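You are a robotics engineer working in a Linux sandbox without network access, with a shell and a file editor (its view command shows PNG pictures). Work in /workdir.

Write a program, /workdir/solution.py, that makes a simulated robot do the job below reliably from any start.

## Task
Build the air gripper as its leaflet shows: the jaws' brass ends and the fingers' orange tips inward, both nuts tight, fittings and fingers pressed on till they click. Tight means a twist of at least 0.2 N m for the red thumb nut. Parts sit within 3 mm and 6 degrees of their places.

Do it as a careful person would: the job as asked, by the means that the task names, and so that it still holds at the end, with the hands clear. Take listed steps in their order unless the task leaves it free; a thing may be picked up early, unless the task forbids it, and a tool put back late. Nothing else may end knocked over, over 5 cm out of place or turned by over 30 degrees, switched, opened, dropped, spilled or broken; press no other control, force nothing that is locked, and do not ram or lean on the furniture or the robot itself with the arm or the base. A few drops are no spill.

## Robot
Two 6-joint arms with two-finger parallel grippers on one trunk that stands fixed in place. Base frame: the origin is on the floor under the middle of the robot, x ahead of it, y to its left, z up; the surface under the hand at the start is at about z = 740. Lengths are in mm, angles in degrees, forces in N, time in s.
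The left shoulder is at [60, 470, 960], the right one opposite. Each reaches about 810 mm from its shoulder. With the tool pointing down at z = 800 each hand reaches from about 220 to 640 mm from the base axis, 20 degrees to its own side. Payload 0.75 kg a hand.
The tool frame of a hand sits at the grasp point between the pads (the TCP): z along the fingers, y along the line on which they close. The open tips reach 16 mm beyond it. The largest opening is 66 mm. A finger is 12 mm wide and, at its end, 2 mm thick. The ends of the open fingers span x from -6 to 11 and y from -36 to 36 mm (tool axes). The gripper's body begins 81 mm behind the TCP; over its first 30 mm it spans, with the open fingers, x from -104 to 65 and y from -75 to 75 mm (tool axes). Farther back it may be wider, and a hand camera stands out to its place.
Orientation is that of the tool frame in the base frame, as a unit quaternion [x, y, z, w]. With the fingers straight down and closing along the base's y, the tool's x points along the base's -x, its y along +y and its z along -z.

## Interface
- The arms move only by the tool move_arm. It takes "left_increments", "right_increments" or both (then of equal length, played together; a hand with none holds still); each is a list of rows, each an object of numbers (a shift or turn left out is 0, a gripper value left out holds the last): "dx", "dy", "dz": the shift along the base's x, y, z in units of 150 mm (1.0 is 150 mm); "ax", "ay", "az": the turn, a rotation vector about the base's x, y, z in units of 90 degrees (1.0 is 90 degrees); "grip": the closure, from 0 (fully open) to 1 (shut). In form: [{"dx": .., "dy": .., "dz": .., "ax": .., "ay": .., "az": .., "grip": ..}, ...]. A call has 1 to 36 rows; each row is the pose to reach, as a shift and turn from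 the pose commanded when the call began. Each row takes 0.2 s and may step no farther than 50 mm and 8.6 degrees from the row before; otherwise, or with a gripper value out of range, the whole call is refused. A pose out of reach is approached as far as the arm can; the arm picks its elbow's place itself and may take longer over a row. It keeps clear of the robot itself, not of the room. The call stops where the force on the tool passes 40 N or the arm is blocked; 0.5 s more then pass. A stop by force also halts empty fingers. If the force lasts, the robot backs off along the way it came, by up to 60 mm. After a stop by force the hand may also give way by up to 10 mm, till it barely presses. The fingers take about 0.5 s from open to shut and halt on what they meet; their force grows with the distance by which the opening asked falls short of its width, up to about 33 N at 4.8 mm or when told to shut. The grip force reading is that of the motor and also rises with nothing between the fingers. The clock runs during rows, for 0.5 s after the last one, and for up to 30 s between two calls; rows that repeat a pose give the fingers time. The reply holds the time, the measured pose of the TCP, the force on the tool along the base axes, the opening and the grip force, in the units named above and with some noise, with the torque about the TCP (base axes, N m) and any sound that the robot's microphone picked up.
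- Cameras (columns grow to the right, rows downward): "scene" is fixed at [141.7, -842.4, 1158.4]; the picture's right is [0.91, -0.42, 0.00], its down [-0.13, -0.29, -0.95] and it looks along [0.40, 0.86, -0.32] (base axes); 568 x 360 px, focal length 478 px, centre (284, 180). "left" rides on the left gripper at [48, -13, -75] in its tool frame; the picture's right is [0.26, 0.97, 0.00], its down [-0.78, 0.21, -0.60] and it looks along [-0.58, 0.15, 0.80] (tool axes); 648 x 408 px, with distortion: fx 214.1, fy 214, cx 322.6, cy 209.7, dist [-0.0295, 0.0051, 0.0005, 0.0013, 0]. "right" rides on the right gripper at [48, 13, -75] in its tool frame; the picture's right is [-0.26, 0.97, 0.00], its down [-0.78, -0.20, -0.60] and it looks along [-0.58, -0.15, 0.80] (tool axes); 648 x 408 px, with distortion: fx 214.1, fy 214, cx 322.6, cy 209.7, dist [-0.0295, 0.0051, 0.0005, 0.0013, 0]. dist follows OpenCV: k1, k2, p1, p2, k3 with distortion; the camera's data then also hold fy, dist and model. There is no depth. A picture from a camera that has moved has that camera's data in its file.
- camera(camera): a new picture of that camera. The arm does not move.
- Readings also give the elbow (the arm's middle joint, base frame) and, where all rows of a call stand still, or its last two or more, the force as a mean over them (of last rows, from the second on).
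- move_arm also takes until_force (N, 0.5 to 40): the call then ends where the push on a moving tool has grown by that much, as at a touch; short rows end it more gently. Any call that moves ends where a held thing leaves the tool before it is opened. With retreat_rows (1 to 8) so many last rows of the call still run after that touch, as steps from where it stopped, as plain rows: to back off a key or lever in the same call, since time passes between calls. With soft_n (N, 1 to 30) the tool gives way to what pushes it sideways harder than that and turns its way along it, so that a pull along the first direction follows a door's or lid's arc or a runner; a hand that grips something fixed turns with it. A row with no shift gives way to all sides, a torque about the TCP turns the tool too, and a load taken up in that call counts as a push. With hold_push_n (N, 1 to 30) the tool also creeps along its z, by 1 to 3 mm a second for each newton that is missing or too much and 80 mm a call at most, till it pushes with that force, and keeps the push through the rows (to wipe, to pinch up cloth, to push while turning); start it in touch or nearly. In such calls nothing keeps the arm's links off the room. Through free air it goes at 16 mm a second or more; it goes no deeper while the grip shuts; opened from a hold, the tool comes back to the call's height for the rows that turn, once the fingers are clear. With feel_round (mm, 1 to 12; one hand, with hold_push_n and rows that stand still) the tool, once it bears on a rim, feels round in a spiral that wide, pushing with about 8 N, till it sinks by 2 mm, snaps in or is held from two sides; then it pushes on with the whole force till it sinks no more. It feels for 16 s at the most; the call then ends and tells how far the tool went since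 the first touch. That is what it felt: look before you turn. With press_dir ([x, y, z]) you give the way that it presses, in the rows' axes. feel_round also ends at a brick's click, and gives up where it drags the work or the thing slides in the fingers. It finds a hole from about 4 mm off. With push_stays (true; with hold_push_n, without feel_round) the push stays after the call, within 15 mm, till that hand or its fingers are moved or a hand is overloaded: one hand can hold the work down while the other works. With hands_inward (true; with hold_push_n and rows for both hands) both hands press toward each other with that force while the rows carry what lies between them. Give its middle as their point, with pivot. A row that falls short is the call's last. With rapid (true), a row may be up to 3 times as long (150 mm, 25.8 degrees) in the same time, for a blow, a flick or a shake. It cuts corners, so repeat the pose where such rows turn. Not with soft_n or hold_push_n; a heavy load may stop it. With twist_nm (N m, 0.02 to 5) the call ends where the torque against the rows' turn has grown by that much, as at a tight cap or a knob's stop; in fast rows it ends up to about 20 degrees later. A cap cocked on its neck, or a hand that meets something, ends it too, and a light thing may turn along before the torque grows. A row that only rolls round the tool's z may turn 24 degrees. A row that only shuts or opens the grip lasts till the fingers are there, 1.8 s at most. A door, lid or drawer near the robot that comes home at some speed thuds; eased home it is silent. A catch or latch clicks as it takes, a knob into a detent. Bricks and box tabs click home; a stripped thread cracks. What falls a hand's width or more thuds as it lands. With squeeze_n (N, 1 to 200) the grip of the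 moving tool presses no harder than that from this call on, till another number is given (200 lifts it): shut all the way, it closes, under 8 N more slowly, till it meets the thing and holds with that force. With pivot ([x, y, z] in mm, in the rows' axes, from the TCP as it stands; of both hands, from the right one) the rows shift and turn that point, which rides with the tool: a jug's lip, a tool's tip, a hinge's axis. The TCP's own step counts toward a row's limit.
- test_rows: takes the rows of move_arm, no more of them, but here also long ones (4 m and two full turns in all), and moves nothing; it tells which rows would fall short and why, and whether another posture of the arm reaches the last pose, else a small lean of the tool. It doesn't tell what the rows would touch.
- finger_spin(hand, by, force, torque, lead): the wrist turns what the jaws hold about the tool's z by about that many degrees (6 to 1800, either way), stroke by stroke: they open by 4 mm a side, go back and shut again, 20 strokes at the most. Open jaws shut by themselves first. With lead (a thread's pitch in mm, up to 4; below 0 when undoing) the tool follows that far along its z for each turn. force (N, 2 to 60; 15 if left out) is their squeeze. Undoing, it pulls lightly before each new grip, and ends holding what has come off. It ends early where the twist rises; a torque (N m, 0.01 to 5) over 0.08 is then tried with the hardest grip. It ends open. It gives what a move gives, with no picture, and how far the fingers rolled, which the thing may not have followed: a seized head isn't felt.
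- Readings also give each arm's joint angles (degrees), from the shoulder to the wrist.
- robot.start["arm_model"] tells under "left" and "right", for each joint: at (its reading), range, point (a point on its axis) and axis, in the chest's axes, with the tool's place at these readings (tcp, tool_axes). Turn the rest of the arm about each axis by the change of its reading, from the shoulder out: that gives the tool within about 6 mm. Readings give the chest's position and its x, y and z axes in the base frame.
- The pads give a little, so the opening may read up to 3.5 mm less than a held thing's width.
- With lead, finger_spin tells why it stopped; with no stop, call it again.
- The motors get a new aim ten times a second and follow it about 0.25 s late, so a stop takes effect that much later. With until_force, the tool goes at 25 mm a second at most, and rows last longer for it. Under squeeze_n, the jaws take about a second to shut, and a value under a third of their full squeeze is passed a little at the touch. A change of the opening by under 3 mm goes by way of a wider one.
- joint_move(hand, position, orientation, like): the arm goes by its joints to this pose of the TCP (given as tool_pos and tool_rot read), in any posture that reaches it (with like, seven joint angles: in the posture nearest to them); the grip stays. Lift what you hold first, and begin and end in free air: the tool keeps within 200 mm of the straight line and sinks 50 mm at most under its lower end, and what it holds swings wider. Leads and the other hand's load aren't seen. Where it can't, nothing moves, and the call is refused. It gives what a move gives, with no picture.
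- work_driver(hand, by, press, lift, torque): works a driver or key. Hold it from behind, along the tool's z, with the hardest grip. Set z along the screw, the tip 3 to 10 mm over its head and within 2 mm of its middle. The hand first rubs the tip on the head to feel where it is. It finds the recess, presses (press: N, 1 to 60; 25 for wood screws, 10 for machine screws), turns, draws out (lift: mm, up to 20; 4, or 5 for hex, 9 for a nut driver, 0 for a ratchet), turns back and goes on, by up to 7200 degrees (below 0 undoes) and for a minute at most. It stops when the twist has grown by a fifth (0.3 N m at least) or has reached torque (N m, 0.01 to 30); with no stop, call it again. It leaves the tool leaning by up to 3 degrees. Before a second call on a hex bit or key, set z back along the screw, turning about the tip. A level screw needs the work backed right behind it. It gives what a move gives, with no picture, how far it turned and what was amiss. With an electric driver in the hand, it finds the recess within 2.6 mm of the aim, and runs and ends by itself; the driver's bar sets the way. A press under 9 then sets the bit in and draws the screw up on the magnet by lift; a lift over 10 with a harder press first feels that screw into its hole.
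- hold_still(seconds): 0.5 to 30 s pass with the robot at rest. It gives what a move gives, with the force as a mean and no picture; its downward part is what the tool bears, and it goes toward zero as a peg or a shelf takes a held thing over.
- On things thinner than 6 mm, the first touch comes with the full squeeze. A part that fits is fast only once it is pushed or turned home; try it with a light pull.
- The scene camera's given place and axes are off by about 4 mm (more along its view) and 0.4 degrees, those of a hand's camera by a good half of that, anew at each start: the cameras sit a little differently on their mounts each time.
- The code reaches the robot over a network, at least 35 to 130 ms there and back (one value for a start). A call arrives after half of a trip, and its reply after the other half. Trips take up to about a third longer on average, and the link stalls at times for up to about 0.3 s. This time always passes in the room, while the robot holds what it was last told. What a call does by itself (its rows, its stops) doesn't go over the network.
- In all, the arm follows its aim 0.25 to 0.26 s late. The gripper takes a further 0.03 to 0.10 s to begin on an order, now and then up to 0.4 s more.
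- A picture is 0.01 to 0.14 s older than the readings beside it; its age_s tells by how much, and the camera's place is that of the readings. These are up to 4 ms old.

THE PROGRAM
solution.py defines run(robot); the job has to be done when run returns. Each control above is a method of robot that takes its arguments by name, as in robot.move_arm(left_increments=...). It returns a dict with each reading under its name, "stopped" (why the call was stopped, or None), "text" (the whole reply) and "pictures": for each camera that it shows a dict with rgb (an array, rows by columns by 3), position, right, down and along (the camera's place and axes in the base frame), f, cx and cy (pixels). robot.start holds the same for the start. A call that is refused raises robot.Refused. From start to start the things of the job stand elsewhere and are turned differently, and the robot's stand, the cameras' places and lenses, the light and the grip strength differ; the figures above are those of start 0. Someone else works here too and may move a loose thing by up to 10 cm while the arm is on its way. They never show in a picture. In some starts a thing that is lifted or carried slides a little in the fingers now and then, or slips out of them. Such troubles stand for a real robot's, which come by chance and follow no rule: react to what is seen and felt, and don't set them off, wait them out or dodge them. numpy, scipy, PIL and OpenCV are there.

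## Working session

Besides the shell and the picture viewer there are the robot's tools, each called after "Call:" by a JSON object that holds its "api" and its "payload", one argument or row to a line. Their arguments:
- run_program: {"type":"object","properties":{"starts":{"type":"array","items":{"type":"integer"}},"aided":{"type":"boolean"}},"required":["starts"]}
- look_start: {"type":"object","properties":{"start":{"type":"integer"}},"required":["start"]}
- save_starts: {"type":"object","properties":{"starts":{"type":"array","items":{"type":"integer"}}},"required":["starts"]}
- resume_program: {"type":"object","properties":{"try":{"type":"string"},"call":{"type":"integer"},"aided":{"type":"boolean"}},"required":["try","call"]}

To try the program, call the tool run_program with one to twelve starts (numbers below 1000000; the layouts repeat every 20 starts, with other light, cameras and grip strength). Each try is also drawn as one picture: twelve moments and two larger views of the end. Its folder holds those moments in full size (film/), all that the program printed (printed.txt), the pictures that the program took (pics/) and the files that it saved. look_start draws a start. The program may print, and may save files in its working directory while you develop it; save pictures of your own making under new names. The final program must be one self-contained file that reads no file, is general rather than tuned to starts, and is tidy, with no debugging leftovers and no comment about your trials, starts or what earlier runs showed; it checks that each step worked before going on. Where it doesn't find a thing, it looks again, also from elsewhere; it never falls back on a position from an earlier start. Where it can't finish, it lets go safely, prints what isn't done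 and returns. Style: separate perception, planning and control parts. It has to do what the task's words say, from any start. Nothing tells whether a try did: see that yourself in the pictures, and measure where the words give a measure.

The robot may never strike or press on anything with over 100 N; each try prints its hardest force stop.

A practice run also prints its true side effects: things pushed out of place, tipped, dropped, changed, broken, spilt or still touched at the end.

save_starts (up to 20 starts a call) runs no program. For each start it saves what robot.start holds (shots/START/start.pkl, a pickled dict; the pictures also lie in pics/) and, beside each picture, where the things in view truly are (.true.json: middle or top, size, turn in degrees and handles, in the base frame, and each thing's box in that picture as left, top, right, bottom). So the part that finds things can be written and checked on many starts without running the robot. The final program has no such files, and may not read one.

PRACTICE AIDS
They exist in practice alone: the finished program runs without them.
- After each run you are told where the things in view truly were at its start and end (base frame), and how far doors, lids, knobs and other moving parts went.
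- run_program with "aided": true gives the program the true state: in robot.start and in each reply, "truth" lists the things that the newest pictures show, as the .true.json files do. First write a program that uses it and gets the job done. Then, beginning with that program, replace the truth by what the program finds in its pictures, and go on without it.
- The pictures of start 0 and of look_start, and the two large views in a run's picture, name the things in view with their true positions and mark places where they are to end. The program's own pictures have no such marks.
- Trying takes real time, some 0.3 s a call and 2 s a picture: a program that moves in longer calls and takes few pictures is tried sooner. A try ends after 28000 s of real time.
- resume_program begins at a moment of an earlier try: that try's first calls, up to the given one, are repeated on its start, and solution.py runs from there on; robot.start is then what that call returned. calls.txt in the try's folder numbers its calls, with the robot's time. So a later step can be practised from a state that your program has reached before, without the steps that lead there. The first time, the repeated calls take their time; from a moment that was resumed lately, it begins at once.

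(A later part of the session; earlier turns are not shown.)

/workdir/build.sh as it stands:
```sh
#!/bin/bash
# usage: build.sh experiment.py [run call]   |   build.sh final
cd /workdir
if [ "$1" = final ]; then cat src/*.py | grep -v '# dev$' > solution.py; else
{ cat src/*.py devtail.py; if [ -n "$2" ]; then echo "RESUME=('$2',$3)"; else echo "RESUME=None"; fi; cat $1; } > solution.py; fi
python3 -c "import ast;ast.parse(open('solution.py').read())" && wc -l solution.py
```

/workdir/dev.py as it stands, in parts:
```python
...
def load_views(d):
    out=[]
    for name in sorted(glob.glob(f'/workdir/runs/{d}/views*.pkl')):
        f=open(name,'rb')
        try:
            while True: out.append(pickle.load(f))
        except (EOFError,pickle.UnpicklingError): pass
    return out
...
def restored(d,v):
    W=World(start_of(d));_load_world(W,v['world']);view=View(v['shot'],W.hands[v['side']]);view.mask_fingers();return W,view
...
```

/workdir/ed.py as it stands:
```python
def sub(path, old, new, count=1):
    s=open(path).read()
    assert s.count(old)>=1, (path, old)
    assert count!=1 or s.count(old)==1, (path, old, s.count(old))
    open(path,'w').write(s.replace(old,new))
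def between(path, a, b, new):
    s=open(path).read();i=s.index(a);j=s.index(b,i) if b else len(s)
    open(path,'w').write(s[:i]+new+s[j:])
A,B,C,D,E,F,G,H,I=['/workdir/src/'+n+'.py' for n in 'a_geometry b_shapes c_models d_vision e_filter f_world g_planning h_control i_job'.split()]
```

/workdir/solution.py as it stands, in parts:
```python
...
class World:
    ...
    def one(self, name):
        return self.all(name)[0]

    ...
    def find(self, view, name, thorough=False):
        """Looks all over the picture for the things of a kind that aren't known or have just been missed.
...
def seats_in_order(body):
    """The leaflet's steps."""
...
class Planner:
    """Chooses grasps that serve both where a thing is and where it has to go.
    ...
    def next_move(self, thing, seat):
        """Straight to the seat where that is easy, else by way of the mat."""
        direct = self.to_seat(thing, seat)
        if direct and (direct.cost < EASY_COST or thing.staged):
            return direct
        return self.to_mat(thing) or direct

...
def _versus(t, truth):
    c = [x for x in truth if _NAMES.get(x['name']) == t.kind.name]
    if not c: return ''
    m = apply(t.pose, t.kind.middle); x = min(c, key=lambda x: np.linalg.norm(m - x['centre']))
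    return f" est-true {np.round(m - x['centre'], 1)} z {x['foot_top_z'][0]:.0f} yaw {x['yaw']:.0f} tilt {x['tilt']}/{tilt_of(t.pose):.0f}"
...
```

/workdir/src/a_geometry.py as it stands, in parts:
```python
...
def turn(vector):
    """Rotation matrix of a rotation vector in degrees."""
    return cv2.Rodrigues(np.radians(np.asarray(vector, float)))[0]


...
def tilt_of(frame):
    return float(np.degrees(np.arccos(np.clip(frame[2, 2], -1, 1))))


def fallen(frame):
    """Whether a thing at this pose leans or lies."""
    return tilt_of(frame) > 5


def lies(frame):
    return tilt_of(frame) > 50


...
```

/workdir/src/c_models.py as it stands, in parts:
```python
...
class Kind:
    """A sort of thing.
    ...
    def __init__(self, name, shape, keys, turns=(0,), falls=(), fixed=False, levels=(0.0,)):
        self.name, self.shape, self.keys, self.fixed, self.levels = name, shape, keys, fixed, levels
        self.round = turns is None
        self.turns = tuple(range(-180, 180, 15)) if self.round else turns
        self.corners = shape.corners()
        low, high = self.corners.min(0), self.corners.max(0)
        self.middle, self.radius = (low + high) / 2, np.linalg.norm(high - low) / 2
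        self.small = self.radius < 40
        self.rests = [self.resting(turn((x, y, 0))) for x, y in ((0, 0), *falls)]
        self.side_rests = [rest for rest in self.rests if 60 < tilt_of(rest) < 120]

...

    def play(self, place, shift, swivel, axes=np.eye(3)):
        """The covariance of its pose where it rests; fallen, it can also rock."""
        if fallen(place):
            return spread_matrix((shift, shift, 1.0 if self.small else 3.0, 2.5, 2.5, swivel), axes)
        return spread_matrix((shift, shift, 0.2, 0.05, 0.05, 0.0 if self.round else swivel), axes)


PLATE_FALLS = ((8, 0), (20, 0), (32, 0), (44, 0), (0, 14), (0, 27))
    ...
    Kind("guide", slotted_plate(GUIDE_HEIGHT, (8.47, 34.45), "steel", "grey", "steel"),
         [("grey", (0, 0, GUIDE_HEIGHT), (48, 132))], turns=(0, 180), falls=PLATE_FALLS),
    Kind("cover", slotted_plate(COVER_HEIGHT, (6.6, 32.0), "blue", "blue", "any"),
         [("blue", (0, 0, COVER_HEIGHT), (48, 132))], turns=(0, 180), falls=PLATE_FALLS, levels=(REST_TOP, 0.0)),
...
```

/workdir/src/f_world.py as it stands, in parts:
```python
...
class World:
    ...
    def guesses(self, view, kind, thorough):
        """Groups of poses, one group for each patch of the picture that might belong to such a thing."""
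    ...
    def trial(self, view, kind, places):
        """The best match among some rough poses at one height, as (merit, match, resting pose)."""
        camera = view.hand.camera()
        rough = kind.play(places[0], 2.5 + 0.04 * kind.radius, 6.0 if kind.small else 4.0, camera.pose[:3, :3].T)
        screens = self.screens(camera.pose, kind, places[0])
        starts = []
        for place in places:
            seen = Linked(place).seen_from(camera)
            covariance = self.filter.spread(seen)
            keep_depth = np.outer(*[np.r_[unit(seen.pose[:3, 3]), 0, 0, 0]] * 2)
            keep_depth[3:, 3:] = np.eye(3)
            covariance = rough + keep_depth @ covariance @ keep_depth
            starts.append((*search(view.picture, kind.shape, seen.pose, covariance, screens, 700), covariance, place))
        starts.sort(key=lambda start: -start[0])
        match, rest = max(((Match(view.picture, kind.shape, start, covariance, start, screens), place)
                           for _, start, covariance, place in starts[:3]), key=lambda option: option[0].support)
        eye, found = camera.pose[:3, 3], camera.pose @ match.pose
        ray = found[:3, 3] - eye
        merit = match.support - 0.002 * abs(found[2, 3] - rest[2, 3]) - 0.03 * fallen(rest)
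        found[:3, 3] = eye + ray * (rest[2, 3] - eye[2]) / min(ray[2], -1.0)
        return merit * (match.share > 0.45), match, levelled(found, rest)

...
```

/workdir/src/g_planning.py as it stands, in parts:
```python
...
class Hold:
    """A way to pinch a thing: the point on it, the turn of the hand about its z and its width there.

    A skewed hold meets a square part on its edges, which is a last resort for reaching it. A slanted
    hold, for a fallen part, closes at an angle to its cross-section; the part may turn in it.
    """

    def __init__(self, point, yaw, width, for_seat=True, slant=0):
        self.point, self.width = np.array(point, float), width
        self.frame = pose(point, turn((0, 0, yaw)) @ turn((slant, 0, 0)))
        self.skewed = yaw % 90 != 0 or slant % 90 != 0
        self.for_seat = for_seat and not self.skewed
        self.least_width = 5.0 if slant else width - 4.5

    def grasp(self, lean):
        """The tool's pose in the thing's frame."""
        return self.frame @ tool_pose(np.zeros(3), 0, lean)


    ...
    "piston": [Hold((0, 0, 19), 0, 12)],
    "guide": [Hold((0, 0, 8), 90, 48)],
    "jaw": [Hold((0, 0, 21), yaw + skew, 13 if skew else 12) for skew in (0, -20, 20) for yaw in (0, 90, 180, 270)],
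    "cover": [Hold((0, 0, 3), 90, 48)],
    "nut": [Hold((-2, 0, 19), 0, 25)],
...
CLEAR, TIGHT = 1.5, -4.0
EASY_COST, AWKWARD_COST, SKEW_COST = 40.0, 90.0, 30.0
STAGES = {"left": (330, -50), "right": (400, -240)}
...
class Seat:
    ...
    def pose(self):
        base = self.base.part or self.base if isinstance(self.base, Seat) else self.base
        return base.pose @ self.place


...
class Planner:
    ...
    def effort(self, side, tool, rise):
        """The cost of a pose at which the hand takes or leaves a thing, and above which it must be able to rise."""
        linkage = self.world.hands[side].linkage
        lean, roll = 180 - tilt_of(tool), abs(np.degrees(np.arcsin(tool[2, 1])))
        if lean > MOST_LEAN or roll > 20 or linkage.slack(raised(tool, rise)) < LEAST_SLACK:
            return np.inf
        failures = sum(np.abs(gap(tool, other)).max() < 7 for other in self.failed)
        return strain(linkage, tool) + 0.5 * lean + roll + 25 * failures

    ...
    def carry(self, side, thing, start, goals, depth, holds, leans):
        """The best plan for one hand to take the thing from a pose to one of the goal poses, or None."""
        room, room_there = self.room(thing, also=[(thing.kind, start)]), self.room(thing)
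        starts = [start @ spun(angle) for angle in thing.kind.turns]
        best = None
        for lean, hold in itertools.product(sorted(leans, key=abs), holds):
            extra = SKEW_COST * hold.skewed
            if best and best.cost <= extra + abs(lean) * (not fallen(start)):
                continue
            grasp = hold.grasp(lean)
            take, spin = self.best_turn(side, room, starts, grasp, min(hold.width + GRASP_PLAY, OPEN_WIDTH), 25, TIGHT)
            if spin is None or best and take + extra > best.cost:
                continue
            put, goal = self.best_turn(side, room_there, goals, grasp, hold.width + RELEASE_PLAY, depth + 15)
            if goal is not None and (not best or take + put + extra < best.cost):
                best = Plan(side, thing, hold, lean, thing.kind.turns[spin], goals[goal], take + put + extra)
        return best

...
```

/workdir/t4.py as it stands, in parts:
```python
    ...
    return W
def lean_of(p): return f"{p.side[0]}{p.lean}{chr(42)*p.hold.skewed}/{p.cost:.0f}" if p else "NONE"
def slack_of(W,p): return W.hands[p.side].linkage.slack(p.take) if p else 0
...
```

Call:
{"api": "run_program", "payload": {
  "starts": [344,346,351,358],
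  "aided": true
}}

```text
start 344: the program ran to its end; ended at 104 s after 67 calls; force stops 0; side effects: none; picture: runs/025_start344/film.png
truly, at the start (base frame, mm): gripper piston middle [453.0, 67.0, 773.0], turned 128.0 degrees; jaw guide middle [348.0, -252.0, 748.0], turned -66.0 degrees; blue cover plate middle [543.0, -308.0, 754.0], turned -99.0 degrees; sliding jaw middle [613.0, -234.0, 755.0], turned 91.0 degrees; yellow sensor middle [324.0, 36.0, 766.0], turned 128.0 degrees; sliding jaw middle [619.0, -288.0, 755.0], turned -112.0 degrees; yellow sensor middle [372.0, 73.0, 766.0], turned 128.0 degrees; gripper finger middle [666.0, -157.0, 766.0], turned -105.0 degrees; air fitting middle [358.0, -7.0, 761.0], turned 128.0 degrees; red thumb nut middle [392.0, -50.0, 769.0], turned 128.0 degrees; gripper finger middle [619.0, -392.0, 766.0], turned 117.0 degrees; air fitting middle [406.0, 30.0, 761.0], turned 128.0 degrees; red thumb nut middle [439.0, -13.0, 769.0], turned 128.0 degrees; kit board middle [406.0, 30.0, 752.0], turned -52.0 degrees; plate rest middle [543.0, -308.0, 746.0], turned -99.0 degrees
truly, at the end (base frame, mm): gripper piston middle [454.0, 68.0, 773.0], turned 128.0 degrees; jaw guide middle [432.0, -176.0, 753.0], turned -75.0 degrees; blue cover plate middle [543.0, -308.0, 754.0], turned -99.0 degrees; sliding jaw middle [613.0, -234.0, 755.0], turned 91.0 degrees; yellow sensor middle [525.0, -202.0, 788.0], turned 135.0 degrees; sliding jaw middle [619.0, -288.0, 755.0], turned -112.0 degrees; yellow sensor middle [373.0, 75.0, 766.0], turned 128.0 degrees; gripper finger middle [666.0, -157.0, 766.0], turned -105.0 degrees; air fitting middle [482.0, -145.0, 787.0], turned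 89.0 degrees; red thumb nut middle [393.0, -49.0, 769.0], turned 128.0 degrees; gripper finger middle [619.0, -392.0, 766.0], turned 117.0 degrees; air fitting middle [407.0, 31.0, 761.0], turned 128.0 degrees; red thumb nut middle [440.0, -12.0, 769.0], turned 128.0 degrees; plate rest middle [543.0, -308.0, 746.0], turned -99.0 degrees; kit board middle [407.0, 31.0, 752.0], turned -52.0 degrees; steel shaft middle [480.0, -531.0, 760.0], turned -90.0 degrees
147, in guesses
    cases += list(itertools.product(kind.rests, kind.levels + (PLATE_TOP, BOARD_TOP) * kind.small, kind.keys[:1]))[1:]
                                                              ~~~~~~~~~~~~~~~~~~~~~~~^~~~~~~~~~~~
TypeError: can't multiply sequence by non-int of type 'numpy.bool'

start 346: the program ran to its end; ended at 94 s after 65 calls; force stops 0; side effects: none; picture: runs/025_start346/film.png
truly, at the start (base frame, mm): gripper piston middle [477.0, 135.0, 773.0], turned 118.0 degrees; jaw guide middle [445.0, -294.0, 748.0], turned -80.0 degrees; blue cover plate middle [548.0, -339.0, 754.0], turned -114.0 degrees; sliding jaw middle [671.0, -209.0, 755.0], turned 111.0 degrees; yellow sensor middle [346.0, 127.0, 766.0], turned 118.0 degrees; sliding jaw middle [632.0, -264.0, 755.0], turned -100.0 degrees; yellow sensor middle [399.0, 155.0, 766.0], turned 118.0 degrees; gripper finger middle [678.0, -274.0, 766.0], turned -87.0 degrees; air fitting middle [371.0, 78.0, 761.0], turned 118.0 degrees; red thumb nut middle [397.0, 30.0, 769.0], turned 118.0 degrees; gripper finger middle [650.0, -361.0, 766.0], turned 92.0 degrees; air fitting middle [424.0, 107.0, 761.0], turned 118.0 degrees; red thumb nut middle [450.0, 58.0, 769.0], turned 118.0 degrees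; kit board middle [424.0, 107.0, 752.0], turned -62.0 degrees; plate rest middle [548.0, -339.0, 746.0], turned -114.0 degrees; steel shaft middle [480.0, -531.0, 760.0], turned -90.0 degrees
truly, at the end (base frame, mm): gripper piston middle [478.0, 134.0, 773.0], turned 118.0 degrees; jaw guide middle [417.0, -215.0, 748.0], turned -19.0 degrees; blue cover plate middle [548.0, -339.0, 754.0], turned -114.0 degrees; sliding jaw middle [671.0, -209.0, 755.0], turned 111.0 degrees; yellow sensor middle [525.0, -202.0, 788.0], turned 119.0 degrees; sliding jaw middle [632.0, -264.0, 755.0], turned -100.0 degrees; yellow sensor middle [399.0, 155.0, 766.0], turned 118.0 degrees; gripper finger middle [678.0, -274.0, 766.0], turned -87.0 degrees; air fitting middle [482.0, -145.0, 787.0], turned 90.0 degrees; red thumb nut middle [398.0, 29.0, 769.0], turned 118.0 degrees; gripper finger middle [650.0, -361.0, 766.0], turned 92.0 degrees; air fitting middle [425.0, 106.0, 761.0], turned 118.0 degrees; red thumb nut middle [451.0, 58.0, 769.0], turned 118.0 degrees; plate rest middle [548.0, -339.0, 746.0], turned -114.0 degrees; steel shaft middle [480.0, -531.0, 760.0], turned -90.0 degrees; steel shaft middle [480.0, -563.0, 760.0], turned -90.0 degrees
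147, in guesses
    cases += list(itertools.product(kind.rests, kind.levels + (PLATE_TOP, BOARD_TOP) * kind.small, kind.keys[:1]))[1:]
                                                              ~~~~~~~~~~~~~~~~~~~~~~~^~~~~~~~~~~~
TypeError: can't multiply sequence by non-int of type 'numpy.bool'

start 351: the program ran to its end; ended at 143 s after 91 calls; force stops 0; side effects: none; picture: runs/025_start351/film.png
truly, at the start (base frame, mm): gripper piston middle [562.0, 173.0, 773.0], turned 120.0 degrees; jaw guide middle [329.0, -251.0, 748.0], turned -78.0 degrees; blue cover plate middle [449.0, -331.0, 754.0], turned -106.0 degrees; sliding jaw middle [637.0, -227.0, 755.0], turned 100.0 degrees; yellow sensor middle [431.0, 162.0, 766.0], turned 120.0 degrees; sliding jaw middle [536.0, -356.0, 755.0], turned -58.0 degrees; yellow sensor middle [483.0, 191.0, 766.0], turned 120.0 degrees; gripper finger middle [619.0, -301.0, 766.0], turned -80.0 degrees; air fitting middle [458.0, 114.0, 761.0], turned 120.0 degrees; red thumb nut middle [485.0, 66.0, 769.0], turned 120.0 degrees; gripper finger middle [552.0, -272.0, 766.0], turned 71.0 degrees; air fitting middle [510.0, 143.0, 761.0], turned 120.0 degrees; red thumb nut middle [537.0, 95.0, 769.0], turned 120.0 degrees; plate rest middle [449.0, -331.0, 746.0], turned -106.0 degrees; kit board middle [510.0, 143.0, 752.0], turned -60.0 degrees
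truly, at the end (base frame, mm): jaw guide middle [432.0, -173.0, 748.0], turned -83.0 degrees; blue cover plate middle [449.0, -331.0, 754.0], turned -106.0 degrees; sliding jaw middle [637.0, -227.0, 755.0], turned 100.0 degrees; sliding jaw middle [536.0, -356.0, 755.0], turned -58.0 degrees; yellow sensor middle [525.0, -202.0, 788.0], turned 104.0 degrees; gripper finger middle [619.0, -301.0, 766.0], turned -80.0 degrees; air fitting middle [482.0, -145.0, 787.0], turned 61.0 degrees; red thumb nut middle [483.0, 67.0, 769.0], turned 119.0 degrees; gripper finger middle [552.0, -272.0, 766.0], turned 71.0 degrees; air fitting middle [509.0, 144.0, 761.0], turned 119.0 degrees; red thumb nut middle [536.0, 96.0, 769.0], turned 119.0 degrees; plate rest middle [449.0, -331.0, 746.0], turned -106.0 degrees; steel shaft middle [480.0, -531.0, 760.0], turned -90.0 degrees; kit board middle [509.0, 144.0, 752.0], turned -61.0 degrees; steel shaft middle [480.0, -563.0, 760.0], turned -90.0 degrees; steel shaft middle [480.0, -595.0, 760.0], turned -90.0 degrees
147, in guesses
    cases += list(itertools.product(kind.rests, kind.levels + (PLATE_TOP, BOARD_TOP) * kind.small, kind.keys[:1]))[1:]
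                                                              ~~~~~~~~~~~~~~~~~~~~~~~^~~~~~~~~~~~
TypeError: can't multiply sequence by non-int of type 'numpy.bool'

start 358: the program ran to its end; ended at 95 s after 68 calls; force stops 0; side effects: none; picture: runs/025_start358/film.png
truly, at the start (base frame, mm): gripper piston middle [491.0, 80.0, 773.0], turned 107.0 degrees; jaw guide middle [413.0, -309.0, 748.0], turned -119.0 degrees; blue cover plate middle [538.0, -348.0, 754.0], turned -77.0 degrees; sliding jaw middle [629.0, -281.0, 755.0], turned 96.0 degrees; yellow sensor middle [360.0, 98.0, 766.0], turned 107.0 degrees; sliding jaw middle [622.0, -359.0, 755.0], turned -66.0 degrees; yellow sensor middle [418.0, 115.0, 766.0], turned 107.0 degrees; gripper finger middle [637.0, -218.0, 766.0], turned -119.0 degrees; air fitting middle [376.0, 45.0, 761.0], turned 107.0 degrees; red thumb nut middle [392.0, -7.0, 769.0], turned 107.0 degrees; gripper finger middle [693.0, -310.0, 766.0], turned 73.0 degrees; air fitting middle [434.0, 63.0, 761.0], turned 107.0 degrees; red thumb nut middle [449.0, 10.0, 769.0], turned 107.0 degrees; kit board middle [434.0, 63.0, 752.0], turned -73.0 degrees; plate rest middle [538.0, -348.0, 746.0], turned -77.0 degrees; steel shaft middle [480.0, -531.0, 760.0], turned -90.0 degrees
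truly, at the end (base frame, mm): gripper piston middle [490.0, 80.0, 773.0], turned 107.0 degrees; jaw guide middle [437.0, -264.0, 753.0], turned -129.0 degrees; blue cover plate middle [538.0, -348.0, 754.0], turned -77.0 degrees; sliding jaw middle [629.0, -281.0, 755.0], turned 96.0 degrees; yellow sensor middle [525.0, -202.0, 788.0], turned 82.0 degrees; sliding jaw middle [622.0, -359.0, 755.0], turned -66.0 degrees; yellow sensor middle [417.0, 115.0, 766.0], turned 107.0 degrees; gripper finger middle [637.0, -218.0, 766.0], turned -119.0 degrees; air fitting middle [482.0, -145.0, 787.0], turned 61.0 degrees; red thumb nut middle [391.0, -8.0, 769.0], turned 107.0 degrees; gripper finger middle [693.0, -310.0, 766.0], turned 73.0 degrees; air fitting middle [433.0, 62.0, 761.0], turned 107.0 degrees; red thumb nut middle [449.0, 10.0, 769.0], turned 107.0 degrees; plate rest middle [538.0, -348.0, 746.0], turned -77.0 degrees; steel shaft middle [480.0, -531.0, 760.0], turned -90.0 degrees; steel shaft middle [480.0, -563.0, 760.0], turned -90.0 degrees
147, in guesses
    cases += list(itertools.product(kind.rests, kind.levels + (PLATE_TOP, BOARD_TOP) * kind.small, kind.keys[:1]))[1:]
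                                                              ~~~~~~~~~~~~~~~~~~~~~~~^~~~~~~~~~~~
TypeError: can't multiply sequence by non-int of type 'numpy.bool'
```

```bash
cd /workdir; sed -i 's/self.small = self.radius < 40/self.small = bool(self.radius < 40)/' src/c_models.py
cat > t46.py <<'E'
from dev import *
from dev import _versus
from t4 import lean_of
for run in sys.argv[2:]:
    v=load_views(run)[-1];name=sys.argv[1]
    W,view=restored(run,v);t0=time.time();t=W.one(name);W.find(view,name,thorough=True);print(run,v['call'],'find',round(time.time()-t0),_versus(t,v['truth']))
    if t.known:
        P=Planner(W);seat=[s for s in seats_in_order(W.one('body')) if s.name==name][0];p=P.next_move(t,seat);print(lean_of(p),p and bool(p.seat))
E
python3 t46.py guide 025_start344 025_start346 025_start351 025_start358; ./build.sh exp.py; sed -i '/print(f"Trying again/d; /print(f"Starting over/d' solution.py
```

```text
   note: FOUND guide True 0.57 [ 435.2 -176.6  743.2] -165 13
025_start344 67 find 2  est-true [ 1.4 -1.2 -2. ] z 740 yaw -75 tilt 12/13
r-25/190 False
025_start346 65 find 2  est-true [ 99.4  15.7 133.4] z 740 yaw -19 tilt 180/1
   note: FOUND guide True 0.58 [ 434.3 -171.8  739.9] 8 0
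025_start351 91 find 2  est-true [ 2.3  1.2 -0.1] z 740 yaw -83 tilt 0/0
r-15/228 False
   note: FOUND guide True 0.64 [ 442.2 -260.5  740.6] 141 9
025_start358 68 find 2  est-true [ 4.   3.5 -4.5] z 740 yaw -129 tilt 4/9
r-8/33 True
2439 solution.py
```

Call:
{"api": "run_program", "payload": {
  "starts": [344,351,358,360],
  "aided": true
}}

```text
start 344: the program ran to its end; ended at 531 s after 291 calls; force stops 11, the hardest at 44 N; side effects: none; picture: runs/026_start344/film.png
truly, at the start (base frame, mm): gripper piston middle [453.0, 67.0, 773.0], turned 128.0 degrees; jaw guide middle [348.0, -252.0, 748.0], turned -66.0 degrees; blue cover plate middle [543.0, -308.0, 754.0], turned -99.0 degrees; sliding jaw middle [613.0, -234.0, 755.0], turned 91.0 degrees; yellow sensor middle [324.0, 36.0, 766.0], turned 128.0 degrees; sliding jaw middle [619.0, -288.0, 755.0], turned -112.0 degrees; yellow sensor middle [372.0, 73.0, 766.0], turned 128.0 degrees; gripper finger middle [666.0, -157.0, 766.0], turned -105.0 degrees; air fitting middle [358.0, -7.0, 761.0], turned 128.0 degrees; red thumb nut middle [392.0, -50.0, 769.0], turned 128.0 degrees; gripper finger middle [619.0, -392.0, 766.0], turned 117.0 degrees; air fitting middle [406.0, 30.0, 761.0], turned 128.0 degrees; red thumb nut middle [439.0, -13.0, 769.0], turned 128.0 degrees; kit board middle [406.0, 30.0, 752.0], turned -52.0 degrees; plate rest middle [543.0, -308.0, 746.0], turned -99.0 degrees
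truly, at the end (base frame, mm): gripper piston middle [453.0, 67.0, 773.0], turned 128.0 degrees; jaw guide middle [439.0, -175.0, 748.0], turned -91.0 degrees; blue cover plate middle [525.0, -120.0, 800.0], turned -90.0 degrees; sliding jaw middle [613.0, -234.0, 755.0], turned 91.0 degrees; yellow sensor middle [525.0, -202.0, 788.0], turned 136.0 degrees; sliding jaw middle [619.0, -288.0, 755.0], turned -112.0 degrees; yellow sensor middle [372.0, 74.0, 766.0], turned 128.0 degrees; gripper finger middle [666.0, -157.0, 766.0], turned -105.0 degrees; air fitting middle [482.0, -145.0, 787.0], turned 91.0 degrees; red thumb nut middle [392.0, -50.0, 769.0], turned 128.0 degrees; gripper finger middle [619.0, -392.0, 766.0], turned 117.0 degrees; air fitting middle [406.0, 30.0, 761.0], turned 128.0 degrees; red thumb nut middle [439.0, -13.0, 769.0], turned 128.0 degrees; plate rest middle [544.0, -306.0, 746.0], turned -100.0 degrees; steel shaft middle [480.0, -531.0, 760.0], turned -90.0 degrees; steel shaft middle [480.0, -563.0, 760.0], turned -90.0 degrees
NOT FINISHED the guide doesn't go to its place

start 351: the program ran to its end; ended at 454 s after 272 calls; force stops 8, the hardest at 49 N; side effects: none; picture: runs/026_start351/film.png
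truly, at the start (base frame, mm): gripper piston middle [562.0, 173.0, 773.0], turned 120.0 degrees; jaw guide middle [329.0, -251.0, 748.0], turned -78.0 degrees; blue cover plate middle [449.0, -331.0, 754.0], turned -106.0 degrees; sliding jaw middle [637.0, -227.0, 755.0], turned 100.0 degrees; yellow sensor middle [431.0, 162.0, 766.0], turned 120.0 degrees; sliding jaw middle [536.0, -356.0, 755.0], turned -58.0 degrees; yellow sensor middle [483.0, 191.0, 766.0], turned 120.0 degrees; gripper finger middle [619.0, -301.0, 766.0], turned -80.0 degrees; air fitting middle [458.0, 114.0, 761.0], turned 120.0 degrees; red thumb nut middle [485.0, 66.0, 769.0], turned 120.0 degrees; gripper finger middle [552.0, -272.0, 766.0], turned 71.0 degrees; air fitting middle [510.0, 143.0, 761.0], turned 120.0 degrees; red thumb nut middle [537.0, 95.0, 769.0], turned 120.0 degrees; plate rest middle [449.0, -331.0, 746.0], turned -106.0 degrees; kit board middle [510.0, 143.0, 752.0], turned -60.0 degrees
truly, at the end (base frame, mm): jaw guide middle [439.0, -188.0, 748.0], turned -84.0 degrees; blue cover plate middle [525.0, -120.0, 800.0], turned 90.0 degrees; sliding jaw middle [637.0, -227.0, 755.0], turned 100.0 degrees; yellow sensor middle [431.0, 162.0, 766.0], turned 119.0 degrees; sliding jaw middle [536.0, -356.0, 755.0], turned -58.0 degrees; yellow sensor middle [525.0, -202.0, 788.0], turned 101.0 degrees; gripper finger middle [619.0, -301.0, 766.0], turned -80.0 degrees; air fitting middle [482.0, -145.0, 787.0], turned 61.0 degrees; red thumb nut middle [485.0, 66.0, 769.0], turned 119.0 degrees; gripper finger middle [552.0, -272.0, 766.0], turned 71.0 degrees; red thumb nut middle [537.0, 96.0, 769.0], turned 119.0 degrees; plate rest middle [461.0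, -334.0, 746.0], turned -115.0 degrees; steel shaft middle [480.0, -531.0, 760.0], turned -90.0 degrees; steel shaft middle [480.0, -563.0, 760.0], turned -90.0 degrees; kit board middle [510.0, 144.0, 752.0], turned -61.0 degrees; steel shaft middle [480.0, -595.0, 760.0], turned -90.0 degrees
NOT FINISHED the guide doesn't go to its place

start 358: the program ran to its end; ended at 631 s after 304 calls; force stops 0; side effects: none; picture: runs/026_start358/film.png
truly, at the start (base frame, mm): gripper piston middle [491.0, 80.0, 773.0], turned 107.0 degrees; jaw guide middle [413.0, -309.0, 748.0], turned -119.0 degrees; blue cover plate middle [538.0, -348.0, 754.0], turned -77.0 degrees; sliding jaw middle [629.0, -281.0, 755.0], turned 96.0 degrees; yellow sensor middle [360.0, 98.0, 766.0], turned 107.0 degrees; sliding jaw middle [622.0, -359.0, 755.0], turned -66.0 degrees; yellow sensor middle [418.0, 115.0, 766.0], turned 107.0 degrees; gripper finger middle [637.0, -218.0, 766.0], turned -119.0 degrees; air fitting middle [376.0, 45.0, 761.0], turned 107.0 degrees; red thumb nut middle [392.0, -7.0, 769.0], turned 107.0 degrees; gripper finger middle [693.0, -310.0, 766.0], turned 73.0 degrees; air fitting middle [434.0, 63.0, 761.0], turned 107.0 degrees; red thumb nut middle [449.0, 10.0, 769.0], turned 107.0 degrees; kit board middle [434.0, 63.0, 752.0], turned -73.0 degrees; plate rest middle [538.0, -348.0, 746.0], turned -77.0 degrees; steel shaft middle [480.0, -531.0, 760.0], turned -90.0 degrees
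truly, at the end (base frame, mm): gripper piston middle [491.0, 80.0, 773.0], turned 106.0 degrees; jaw guide middle [483.0, -213.0, 790.0], turned -112.0 degrees; blue cover plate middle [525.0, -117.0, 823.0], turned 90.0 degrees; sliding jaw middle [629.0, -281.0, 755.0], turned 97.0 degrees; yellow sensor middle [525.0, -202.0, 788.0], turned 101.0 degrees; sliding jaw middle [622.0, -359.0, 755.0], turned -66.0 degrees; yellow sensor middle [418.0, 116.0, 766.0], turned 106.0 degrees; gripper finger middle [637.0, -218.0, 766.0], turned -119.0 degrees; air fitting middle [482.0, -145.0, 787.0], turned 60.0 degrees; red thumb nut middle [392.0, -7.0, 769.0], turned 106.0 degrees; gripper finger middle [693.0, -310.0, 766.0], turned 73.0 degrees; air fitting middle [434.0, 63.0, 761.0], turned 106.0 degrees; red thumb nut middle [449.0, 10.0, 769.0], turned 106.0 degrees; plate rest middle [540.0, -362.0, 746.0], turned -77.0 degrees; steel shaft middle [480.0, -531.0, 760.0], turned -90.0 degrees; steel shaft middle [480.0, -563.0, 760.0], turned -90.0 degrees
NOT FINISHED no guide was found within reach

start 360: the program ran to its end; ended at 616 s after 263 calls; force stops 0; side effects: none; picture: runs/026_start360/film.png
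truly, at the start (base frame, mm): gripper piston middle [534.0, 123.0, 773.0], turned 113.0 degrees; jaw guide middle [401.0, -202.0, 748.0], turned -78.0 degrees; blue cover plate middle [495.0, -328.0, 754.0], turned -81.0 degrees; sliding jaw middle [615.0, -205.0, 755.0], turned 96.0 degrees; yellow sensor middle [402.0, 127.0, 766.0], turned 113.0 degrees; sliding jaw middle [562.0, -351.0, 755.0], turned -63.0 degrees; yellow sensor middle [458.0, 150.0, 766.0], turned 113.0 degrees; gripper finger middle [637.0, -275.0, 766.0], turned -85.0 degrees; air fitting middle [424.0, 77.0, 761.0], turned 113.0 degrees; red thumb nut middle [445.0, 26.0, 769.0], turned 113.0 degrees; gripper finger middle [651.0, -369.0, 766.0], turned 85.0 degrees; air fitting middle [479.0, 100.0, 761.0], turned 113.0 degrees; red thumb nut middle [500.0, 49.0, 769.0], turned 113.0 degrees; kit board middle [479.0, 100.0, 752.0], turned -67.0 degrees; plate rest middle [495.0, -328.0, 746.0], turned -81.0 degrees
truly, at the end (base frame, mm): gripper piston middle [535.0, 123.0, 773.0], turned 113.0 degrees; jaw guide middle [524.0, -120.0, 806.0], turned -90.0 degrees; blue cover plate middle [505.0, -275.0, 751.0], turned -42.0 degrees; sliding jaw middle [615.0, -205.0, 755.0], turned 96.0 degrees; yellow sensor middle [403.0, 127.0, 766.0], turned 113.0 degrees; sliding jaw middle [562.0, -351.0, 755.0], turned -63.0 degrees; yellow sensor middle [525.0, -202.0, 788.0], turned 105.0 degrees; gripper finger middle [637.0, -275.0, 766.0], turned -85.0 degrees; air fitting middle [482.0, -145.0, 787.0], turned 90.0 degrees; red thumb nut middle [446.0, 26.0, 769.0], turned 113.0 degrees; gripper finger middle [651.0, -369.0, 766.0], turned 85.0 degrees; air fitting middle [480.0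, 100.0, 761.0], turned 113.0 degrees; red thumb nut middle [501.0, 49.0, 769.0], turned 113.0 degrees; plate rest middle [494.0, -328.0, 746.0], turned -81.0 degrees; steel shaft middle [480.0, -531.0, 760.0], turned -90.0 degrees; steel shaft middle [480.0, -563.0, 760.0], turned -90.0 degrees
NOT FINISHED no cover was found within reach
```

```bash
cd /workdir; for s in 344 351 358 360; do echo == $s; grep -E "TRUE|FOUND|PLAN (guide|cover)|NOT|SETB|SEATED (guide|cover)" runs/026_start$s/notes.txt | grep -v -E "on purpose|SETBACK the fingers don" | sed 's/array//; s/  */ /g' | cut -c1-100; done
```

```text
== 344
[51 82s] PLAN guide right lean 4 yaw -66 seat 18
[63 101s] TRUE [([430.0, -176.0, 748.0], -75.0, 0)]
[67 110s] FOUND guide True 0.64 [ 429.3 -177.6 739.9] 15 0
[67 110s] PLAN guide right lean -20 yaw 105 (([ 370., -270.]), 0) 223
[71 120s] SETBACK stopped in row 5 (right hand): the force on the tool passed its limit at 40 N (the
[73 124s] PLAN guide right lean -30 yaw 105 (([ 370., -270.]), 0) 245
[86 143s] TRUE [([418.0, -202.0, 748.0], -75.0, 0)]
[90 150s] FOUND guide True 0.63 [ 418. -202.2 739.9] 15 0
[90 150s] PLAN guide right lean 4 yaw -75 seat 16
[102 172s] TRUE [([439.0, -175.0, 748.0], -91.0, 0)]
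[106 181s] FOUND guide True 0.62 [ 439.2 -176. 739.9] -1 0
[106 181s] PLAN guide right lean -20 yaw 89 (([ 370., -270.]), 0) 274
[111 193s] SETBACK stopped in row 2 (right hand): the force on the tool passed its limit at 44 N (th
[113 196s] PLAN guide right lean -30 yaw 89 (([ 370., -270.]), 0) 274
[118 205s] SETBACK stopped in row 2 (right hand): the force on the tool passed its limit at 40 N (th
[120 207s] PLAN guide right lean -40 yaw 89 (([ 370., -270.]), 0) 278
[125 216s] SETBACK stopped in row 2 (right hand): the force on the tool passed its limit at 40 N (th
[127 219s] PLAN guide right lean 25 yaw -91 (([ 370., -270.]), 0) 282
[133 232s] SETBACK stopped in row 2 (right hand): the force on the tool passed its limit at 40 N (th
[135 236s] PLAN guide right lean 35 yaw -91 (([ 370., -270.]), 0) 284
[141 246s] SETBACK stopped in row 3 (right hand): the force on the tool passed its limit at 42 N (th
[143 249s] PLAN guide right lean -30 yaw 89 (([ 370., -270.]), 0) 295
[149 263s] SETBACK stopped in row 2 (right hand): the force on the tool passed its limit at 40 N (th
[151 266s] NOT FINISHED Unfinished("the guide doesn't go to its place")
[151 266s] PLAN cover right lean 4 yaw -99 seat 16
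[164 288s] TRUE [([535.0, -255.0, 753.0], -144.0, 14)]
[168 296s] FOUND cover True 0.63 [ 536.9 -255.3 749. ] -54 8
[168 296s] PLAN cover right lean 12 yaw -143 seat 32
[180 320s] TRUE [([516.0, -285.0, 751.0], -112.0, 22)]
[184 327s] FOUND cover True 0.46 [ 518.5 -285.8 747.6] 158 17
[184 327s] PLAN cover right lean 0 yaw -112 (([ 300., -260.]), 0) 197
[190 342s] SETBACK stopped in row 2 (right hand): the force on the tool passed its limit at 40 N (th
[192 344s] PLAN cover right lean 0 yaw 68 (([ 300., -260.]), 0) 268
[200 359s] SETBACK stopped in row 1 (right hand): the force on the tool passed its limit at 40 N (th
[202 362s] PLAN cover right lean 0 yaw -112 (([ 300., -260.]), 0) 261
[209 377s] SETBACK stopped in row 2 (right hand): the force on the tool passed its limit at 43 N (th
[213 383s] FOUND cover True 0.49 [ 518.9 -283.7 747.8] 158 17
[213 383s] PLAN cover right lean 10 yaw -109 (([ 300., -260.]), 0) 230
[219 398s] SETBACK stopped in row 2 (right hand): the force on the tool passed its limit at 42 N (th
[221 401s] PLAN cover right lean -10 yaw 72 (([ 300., -260.]), 0) 267
[235 426s] TRUE [([548.0, -288.0, 754.0], -100.0, 0)]
[239 434s] FOUND cover True 0.56 [ 548.5 -288.2 752. ] -10 0
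[239 434s] PLAN cover right lean 4 yaw -100 seat 16
[251 457s] TRUE [([527.0, -284.0, 754.0], -82.0, 0)]
[255 465s] FOUND cover True 0.49 [ 528.2 -285. 752.4] 8 1
[255 465s] PLAN cover right lean 4 yaw 98 seat 18
[267 489s] TRUE [([553.0, -295.0, 754.0], -91.0, 0)]
[271 496s] FOUND cover True 0.55 [ 553.3 -295.7 752. ] -2 0
[271 496s] PLAN cover right lean 4 yaw -92 seat 17
[290 526s] SEATED cover -16.6
== 351
[76 121s] PLAN guide right lean 4 yaw -78 seat 20
[88 138s] TRUE [([430.0, -184.0, 748.0], -87.0, 0)]
[92 146s] FOUND guide True 0.61 [ 434.6 -183.8 738.1] -177 3
[92 146s] PLAN guide right lean 0 yaw -87 (([ 340., -210.]), 0) 212
[103 165s] TRUE [([434.0, -186.0, 748.0], -89.0, 0)]
[107 172s] FOUND guide True 0.61 [ 436.9 -185.1 740. ] 1 0
[107 172s] PLAN guide right lean 0 yaw 91 (([ 340., -210.]), 0) 231
[114 185s] SETBACK stopped in row 1 (right hand): the force on the tool passed its limit at 40 N (th
[116 188s] PLAN guide right lean -10 yaw 91 (([ 340., -210.]), 0) 240
[122 196s] SETBACK stopped in row 2 (right hand): the force on the tool passed its limit at 41 N (th
[124 198s] PLAN guide right lean -25 yaw 90 (([ 340., -210.]), 0) 276
[129 207s] SETBACK stopped in row 2 (right hand): the force on the tool passed its limit at 40 N (th
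[131 209s] PLAN guide right lean -35 yaw 90 (([ 340., -210.]), 0) 280
[136 218s] SETBACK stopped in row 3 (right hand): the force on the tool passed its limit at 41 N (th
[138 221s] PLAN guide right lean 20 yaw -90 (([ 340., -210.]), 0) 281
[145 234s] SETBACK stopped in row 2 (right hand): the force on the tool passed its limit at 49 N (th
[147 237s] PLAN guide right lean -15 yaw 90 (([ 340., -220.]), 0) 276
[153 250s] SETBACK stopped in row 2 (right hand): the force on the tool passed its limit at 40 N (th
[155 253s] PLAN guide right lean 30 yaw -89 (([ 340., -220.]), 0) 283
[161 266s] SETBACK stopped in row 3 (right hand): the force on the tool passed its limit at 40 N (th
[163 269s] PLAN guide right lean 40 yaw -90 (([ 340., -220.]), 0) 292
[168 278s] SETBACK stopped in row 3 (right hand): the force on the tool passed its limit at 40 N (th
[170 280s] NOT FINISHED Unfinished("the guide doesn't go to its place")
[170 280s] PLAN cover right lean 8 yaw -105 seat 17
[182 297s] TRUE [([459.0, -288.0, 755.0], -109.0, 6)]
[186 303s] FOUND cover True 0.48 [ 463.8 -287.2 749.2] 160 7
[186 303s] PLAN cover right lean -8 yaw -110 seat 24
[198 324s] TRUE [([481.0, -279.0, 753.0], -115.0, 9)]
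[202 330s] FOUND cover True 0.53 [ 485.5 -279.1 748.5] 156 8
[202 330s] PLAN cover right lean 16 yaw -113 seat 22
[214 351s] TRUE [([469.0, -275.0, 757.0], -122.0, 5)]
[218 357s] FOUND cover True 0.49 [ 472.1 -274.3 753.9] -31 5
[218 357s] PLAN cover right lean -8 yaw -121 seat 28
[230 378s] TRUE [([475.0, -280.0, 756.0], -95.0, 4)]
[234 384s] FOUND guide True 0.54 [ 443. -186.6 738.1] -174 3
[234 384s] FOUND cover True 0.51 [ 480.4 -279.5 751.6] -5 4
[234 384s] PLAN cover right lean -8 yaw -95 seat 21
[247 408s] TRUE [([474.0, -299.0, 754.0], -101.0, 7)]
[251 415s] FOUND cover True 0.51 [ 478.5 -297.1 751. ] -12 7
[251 415s] PLAN cover right lean -8 yaw -102 seat 25
[271 448s] SEATED cover -16.9
== 358
[51 72s] PLAN guide right lean 4 yaw -118 seat 18
[64 90s] TRUE [([435.0, -266.0, 748.0], -123.0, 0)]
[68 95s] FOUND guide True 0.63 [ 437.6 -261.9 739.6] -33 3
[68 95s] PLAN guide right lean 4 yaw -122 seat 21
[80 114s] TRUE [([490.0, -204.0, 793.0], -105.0, 52)]
[166 347s] NOT FINISHED Unfinished('no guide was found within reach')
[166 347s] PLAN cover right lean 8 yaw -77 seat 20
[178 369s] TRUE [([566.0, -249.0, 777.0], -50.0, 32)]
[186 392s] FOUND cover True 0.34 [ 575.7 -229.9 758. ] 24 13
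[186 392s] PLAN cover right lean -24 yaw -66 seat 55
[188 401s] FOUND cover True 0.62 [ 569.1 -253.1 763.3] 33 21
[188 401s] SETBACK the cover isn't where it was
[190 409s] PLAN cover right lean 12 yaw 123 seat 20
[201 430s] FOUND cover True 0.48 [ 567.6 -250.5 761.5] 34 21
[201 430s] PLAN cover right lean 24 yaw 124 seat 24
[213 453s] TRUE [([545.0, -283.0, 752.0], -86.0, 8)]
[217 460s] FOUND cover True 0.48 [ 549.6 -278. 743.7] -174 10
[217 460s] PLAN cover right lean 5 yaw -84 (([ 360., -250.]), 0) 161
[230 484s] TRUE [([520.0, -307.0, 754.0], -100.0, 9)]
[234 491s] FOUND cover True 0.45 [ 523.4 -302.4 750.5] 171 9
[234 491s] PLAN cover right lean 8 yaw -99 seat 15
[246 514s] TRUE [([523.0, -316.0, 754.0], -94.0, 0)]
[250 521s] FOUND cover True 0.54 [ 526.5 -310.6 751.9] -3 0
[250 521s] PLAN cover right lean 8 yaw -93 seat 18
[262 543s] TRUE [([540.0, -248.0, 781.0], -60.0, 37)]
[272 574s] FOUND cover True 0.51 [ 541.6 -241. 779.2] 30 37
[272 574s] PLAN cover right lean 12 yaw 120 seat 29
[303 627s] SEATED cover 0.0
== 360
[60 88s] PLAN guide right lean 8 yaw -78 seat 21
[72 105s] TRUE [([406.0, -162.0, 748.0], -80.0, 180)]
[76 112s] FOUND guide True 0.48 [ 410.9 -161.2 740. ] 10 0
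[76 112s] PLAN guide right lean 8 yaw -80 seat 20
[88 132s] TRUE [([402.0, -167.0, 748.0], -88.0, 0)]
[92 140s] FOUND guide True 0.58 [ 406.4 -166.5 740. ] 2 0
[92 140s] PLAN guide right lean 8 yaw -88 seat 20
[104 161s] TRUE [([387.0, -154.0, 748.0], -87.0, 180)]
[108 169s] FOUND guide True 0.44 [ 392.1 -153. 740.1] 3 0
[108 169s] PLAN guide right lean 8 yaw -87 seat 20
[120 189s] TRUE [([424.0, -179.0, 748.0], -88.0, 180)]
[124 197s] FOUND guide True 0.47 [ 429.4 -177.5 740. ] 2 0
[124 197s] PLAN guide right lean 12 yaw -88 seat 30
[148 229s] SEATED guide 0.0
[148 229s] PLAN cover right lean 8 yaw -80 seat 23
[160 245s] TRUE [([505.0, -275.0, 751.0], -42.0, 22)]
[164 252s] FOUND cover True 0.5 [ 510.2 -274.5 748. ] 48 23
[166 259s] FOUND cover True 0.48 [ 510. -274.5 747.7] 47 22
[171 275s] FOUND cover True 0.36 [ 443.3 -188.5 786. ] 54 44
[171 275s] PLAN cover right lean 28 yaw 144 seat 39
[174 286s] SETBACK the cover isn't where it was
[210 415s] FOUND jaw True 0.43 [ 569.8 -351.3 740. ] 27 0
[262 607s] NOT FINISHED Unfinished('no cover was found within reach')
```

```bash
cd /workdir; python3 - <<'E'
from ed import *
sub(C,"turns=(0, 180), falls=PLATE_FALLS),\n    Kind(\"cover\"","turns=(0, 180), falls=(*PLATE_FALLS, (90, 0), (180, 0))),\n    Kind(\"cover\"")
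sub(C,"    def play(self, place,",'''    def handicap(self, place):
        """A fallen pose has to fit better than an upright one; more so the guide's underside, which is any plain block."""
        return 0.1 if self.name == "guide" and lies(place) else 0.03 * fallen(place)

    def play(self, place,''')
sub(F,"- 0.03 * fallen(rest)","- kind.handicap(rest)")
between(G,'''    A skewed hold meets''',"    def grasp(self, lean):",'''    A slanted hold, for a fallen part, closes at an angle to its cross-section. A makeshift hold meets
    the part on its edges or off its middle; the part may turn in it.
    """

    def __init__(self, point, yaw, width, for_seat=True, slant=0):
        self.point, self.width = np.array(point, float), width
        self.frame = pose(point, turn((0, 0, yaw)) @ turn((slant, 0, 0)))
        self.makeshift = yaw % 90 != 0 or slant % 90 != 0 or abs(point[0]) > 10
        self.for_seat = for_seat and not self.makeshift
        self.least_width = 5.0 if slant else width - 4.5

''')
sub(G,'"guide": [Hold((0, 0, 8), 90, 48)],','"guide": [Hold((0, 0, 8), 90, 48), *(Hold((rail, 0, 10.5), 90, 15.5) for rail in (-16.2, 16.2))],')
sub(G,'"cover": [Hold((0, 0, 3), 90, 48)],','"cover": [Hold((0, 0, 3), 90, 48), *(Hold((rail, 0, 3.5), 90, 17.4) for rail in (-15.3, 15.3))],')
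sub(G,"SKEW_COST * hold.skewed","MAKESHIFT_COST * hold.makeshift")
sub(G,"AWKWARD_COST, SKEW_COST =","AWKWARD_COST, MAKESHIFT_COST =")
sub(G,"roll > 20 or linkage","roll > 30 or linkage")
E
sed -i 's/hold\.skewed/hold.makeshift/' src/i_job.py t4.py
cat > t46.py <<'E'
from dev import *
from dev import _versus
from t4 import lean_of
import dev
for a in sys.argv[1:]:
  run,name,calls=a.split(':');calls=list(map(int,calls.split(',')))
  for v in load_views(run):
    if v['call'] not in calls: continue
    W,view=restored(run,v);t0=time.time();t=W.one(name);t.known=False
    best={}
    for g in W.guesses(view,t.kind,True):
        m,_,p=W.trial(view,t.kind,g);k=round(tilt_of(p));best[k]=max(best.get(k,0),round(float(m),2))
    W.find(view,name,thorough=True);print(run,v['call'],best,round(time.time()-t0),_versus(t,v['truth']))
    if t.known:
        P=Planner(W);seat=[s for s in seats_in_order(W.one('body')) if s.name==name][0];t.staged=False
        for _ in range(4):
            t0=time.time();p=P.next_move(t,seat);print('     ',lean_of(p),p and ('seat' if p.seat else round(tilt_of(p.goal))),round(time.time()-t0),'s')
            if not p or p.seat or not lies(p.goal): break
            t.place.value=p.goal;t.staged=True
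E
export OMP_NUM_THREADS=1; python3 t46.py 026_start360:guide:76,92,108,124 025_start346:guide:65 026_start360:cover:164 > v/g1.txt & python3 t46.py 026_start344:guide:67,106 026_start351:guide:92,107 025_start344:guide:67 026_start344:cover:184 026_start358:cover:217 > v/g2.txt; wait; cat v/g1.txt v/g2.txt | grep -v note
```

```text
026_start360 76 {0: 0.48, 8: 0.44, 20: 0.25, 32: 0.19, 44: 0, 14: 0.25, 27: 0.31, 90: 0.07, 180: 0.52} 5  est-true [4.9 0.7 0.3] z 740 yaw -80 tilt 180/179
      r-150/61 90 3 s
      r45/78 0 0 s
026_start360 92 {0: 0.58, 8: 0.54, 20: 0.42, 32: 0.12, 44: 0.09, 14: 0.55, 27: 0.36, 90: 0.11, 180: 0.48} 5  est-true [4.4 0.5 0. ] z 740 yaw -88 tilt 0/0
      r8/20 seat 0 s
026_start360 108 {0: 0.44, 8: 0.4, 20: 0.24, 32: 0.17, 44: 0, 14: 0.41, 27: 0.28, 90: 0.06, 180: 0.51} 5  est-true [5.1 1.  0.3] z 740 yaw -87 tilt 180/179
      r-150/61 90 3 s
      r45/78 0 0 s
026_start360 124 {0: 0.47, 8: 0.43, 20: 0.2, 32: 0.06, 44: 0.08, 14: 0.27, 27: 0.34, 90: 0, 180: 0.54} 5  est-true [5.4 1.5 0.1] z 740 yaw -88 tilt 180/179
      r-150/69 90 3 s
      r45/78 0 0 s
025_start346 65 {0: 0.36, 8: 0.3, 20: 0.22, 32: 0.14, 44: 0.22, 14: 0.41, 27: 0.33, 90: 0, 180: 0.46} 5  est-true [14.6 -1.2 -1.6] z 740 yaw -19 tilt 180/179
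      r-150/69 90 3 s
      r-40/73 0 0 s
026_start360 164 {0: 0.24, 8: 0.27, 20: 0.21, 32: 0.2, 44: 0.16, 14: 0.5, 27: 0.5} 10  est-true [ 5.8  1.2 -0.7] z 740 yaw -42 tilt 22/23
      r-5*/223 0 1 s
026_start344 67 {0: 0.64, 8: 0.6, 20: 0.18, 32: 0.15, 44: 0, 14: 0.62, 27: 0.12, 90: 0, 180: 0.34} 5  est-true [-0.7 -1.6 -0.1] z 740 yaw -75 tilt 0/0
      r0*/40 0 0 s
026_start344 106 {0: 0.62, 8: 0.56, 20: 0.32, 32: 0.22, 44: 0.01, 14: 0.28, 27: 0.16, 90: 0.08, 180: 0.39} 5  est-true [ 0.2 -1.  -0.1] z 740 yaw -91 tilt 0/0
      r0*/39 0 0 s
026_start351 92 {0: 0.38, 8: 0.32, 20: 0.02, 32: 0.21, 44: 0.1, 14: 0.61, 27: 0.24, 90: 0, 180: 0.55} 5  est-true [ 4.3  0.1 -1.9] z 740 yaw -87 tilt 0/3
      r0*/44 0 0 s
026_start351 107 {0: 0.61, 8: 0.56, 20: 0.33, 32: 0.18, 44: 0.08, 14: 0.57, 27: 0.37, 90: 0, 180: 0.49} 5  est-true [ 2.9  0.9 -0. ] z 740 yaw -89 tilt 0/0
      r0*/40 0 0 s
025_start344 67 {0: 0.15, 8: 0.43, 20: 0.37, 32: 0.12, 44: 0.01, 14: 0.57, 27: 0.54, 90: 0, 180: 0.33} 6  est-true [ 1.4 -1.2 -2. ] z 740 yaw -75 tilt 12/13
      r0*/61 0 1 s
026_start344 184 {0: 0.4, 8: 0.44, 20: 0.41, 32: 0.23, 44: 0.17, 14: 0.46, 27: 0.45} 8  est-true [ 1.9 -0.5 -1.1] z 740 yaw -112 tilt 22/17
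      r0/197 0 0 s
026_start358 217 {0: 0.45, 8: 0.47, 20: 0.43, 32: 0.23, 44: 0.17, 14: 0.48, 27: 0.45} 9  est-true [ 4.2  5.3 -5.8] z 740 yaw -86 tilt 8/10
      r5/161 0 1 s
```

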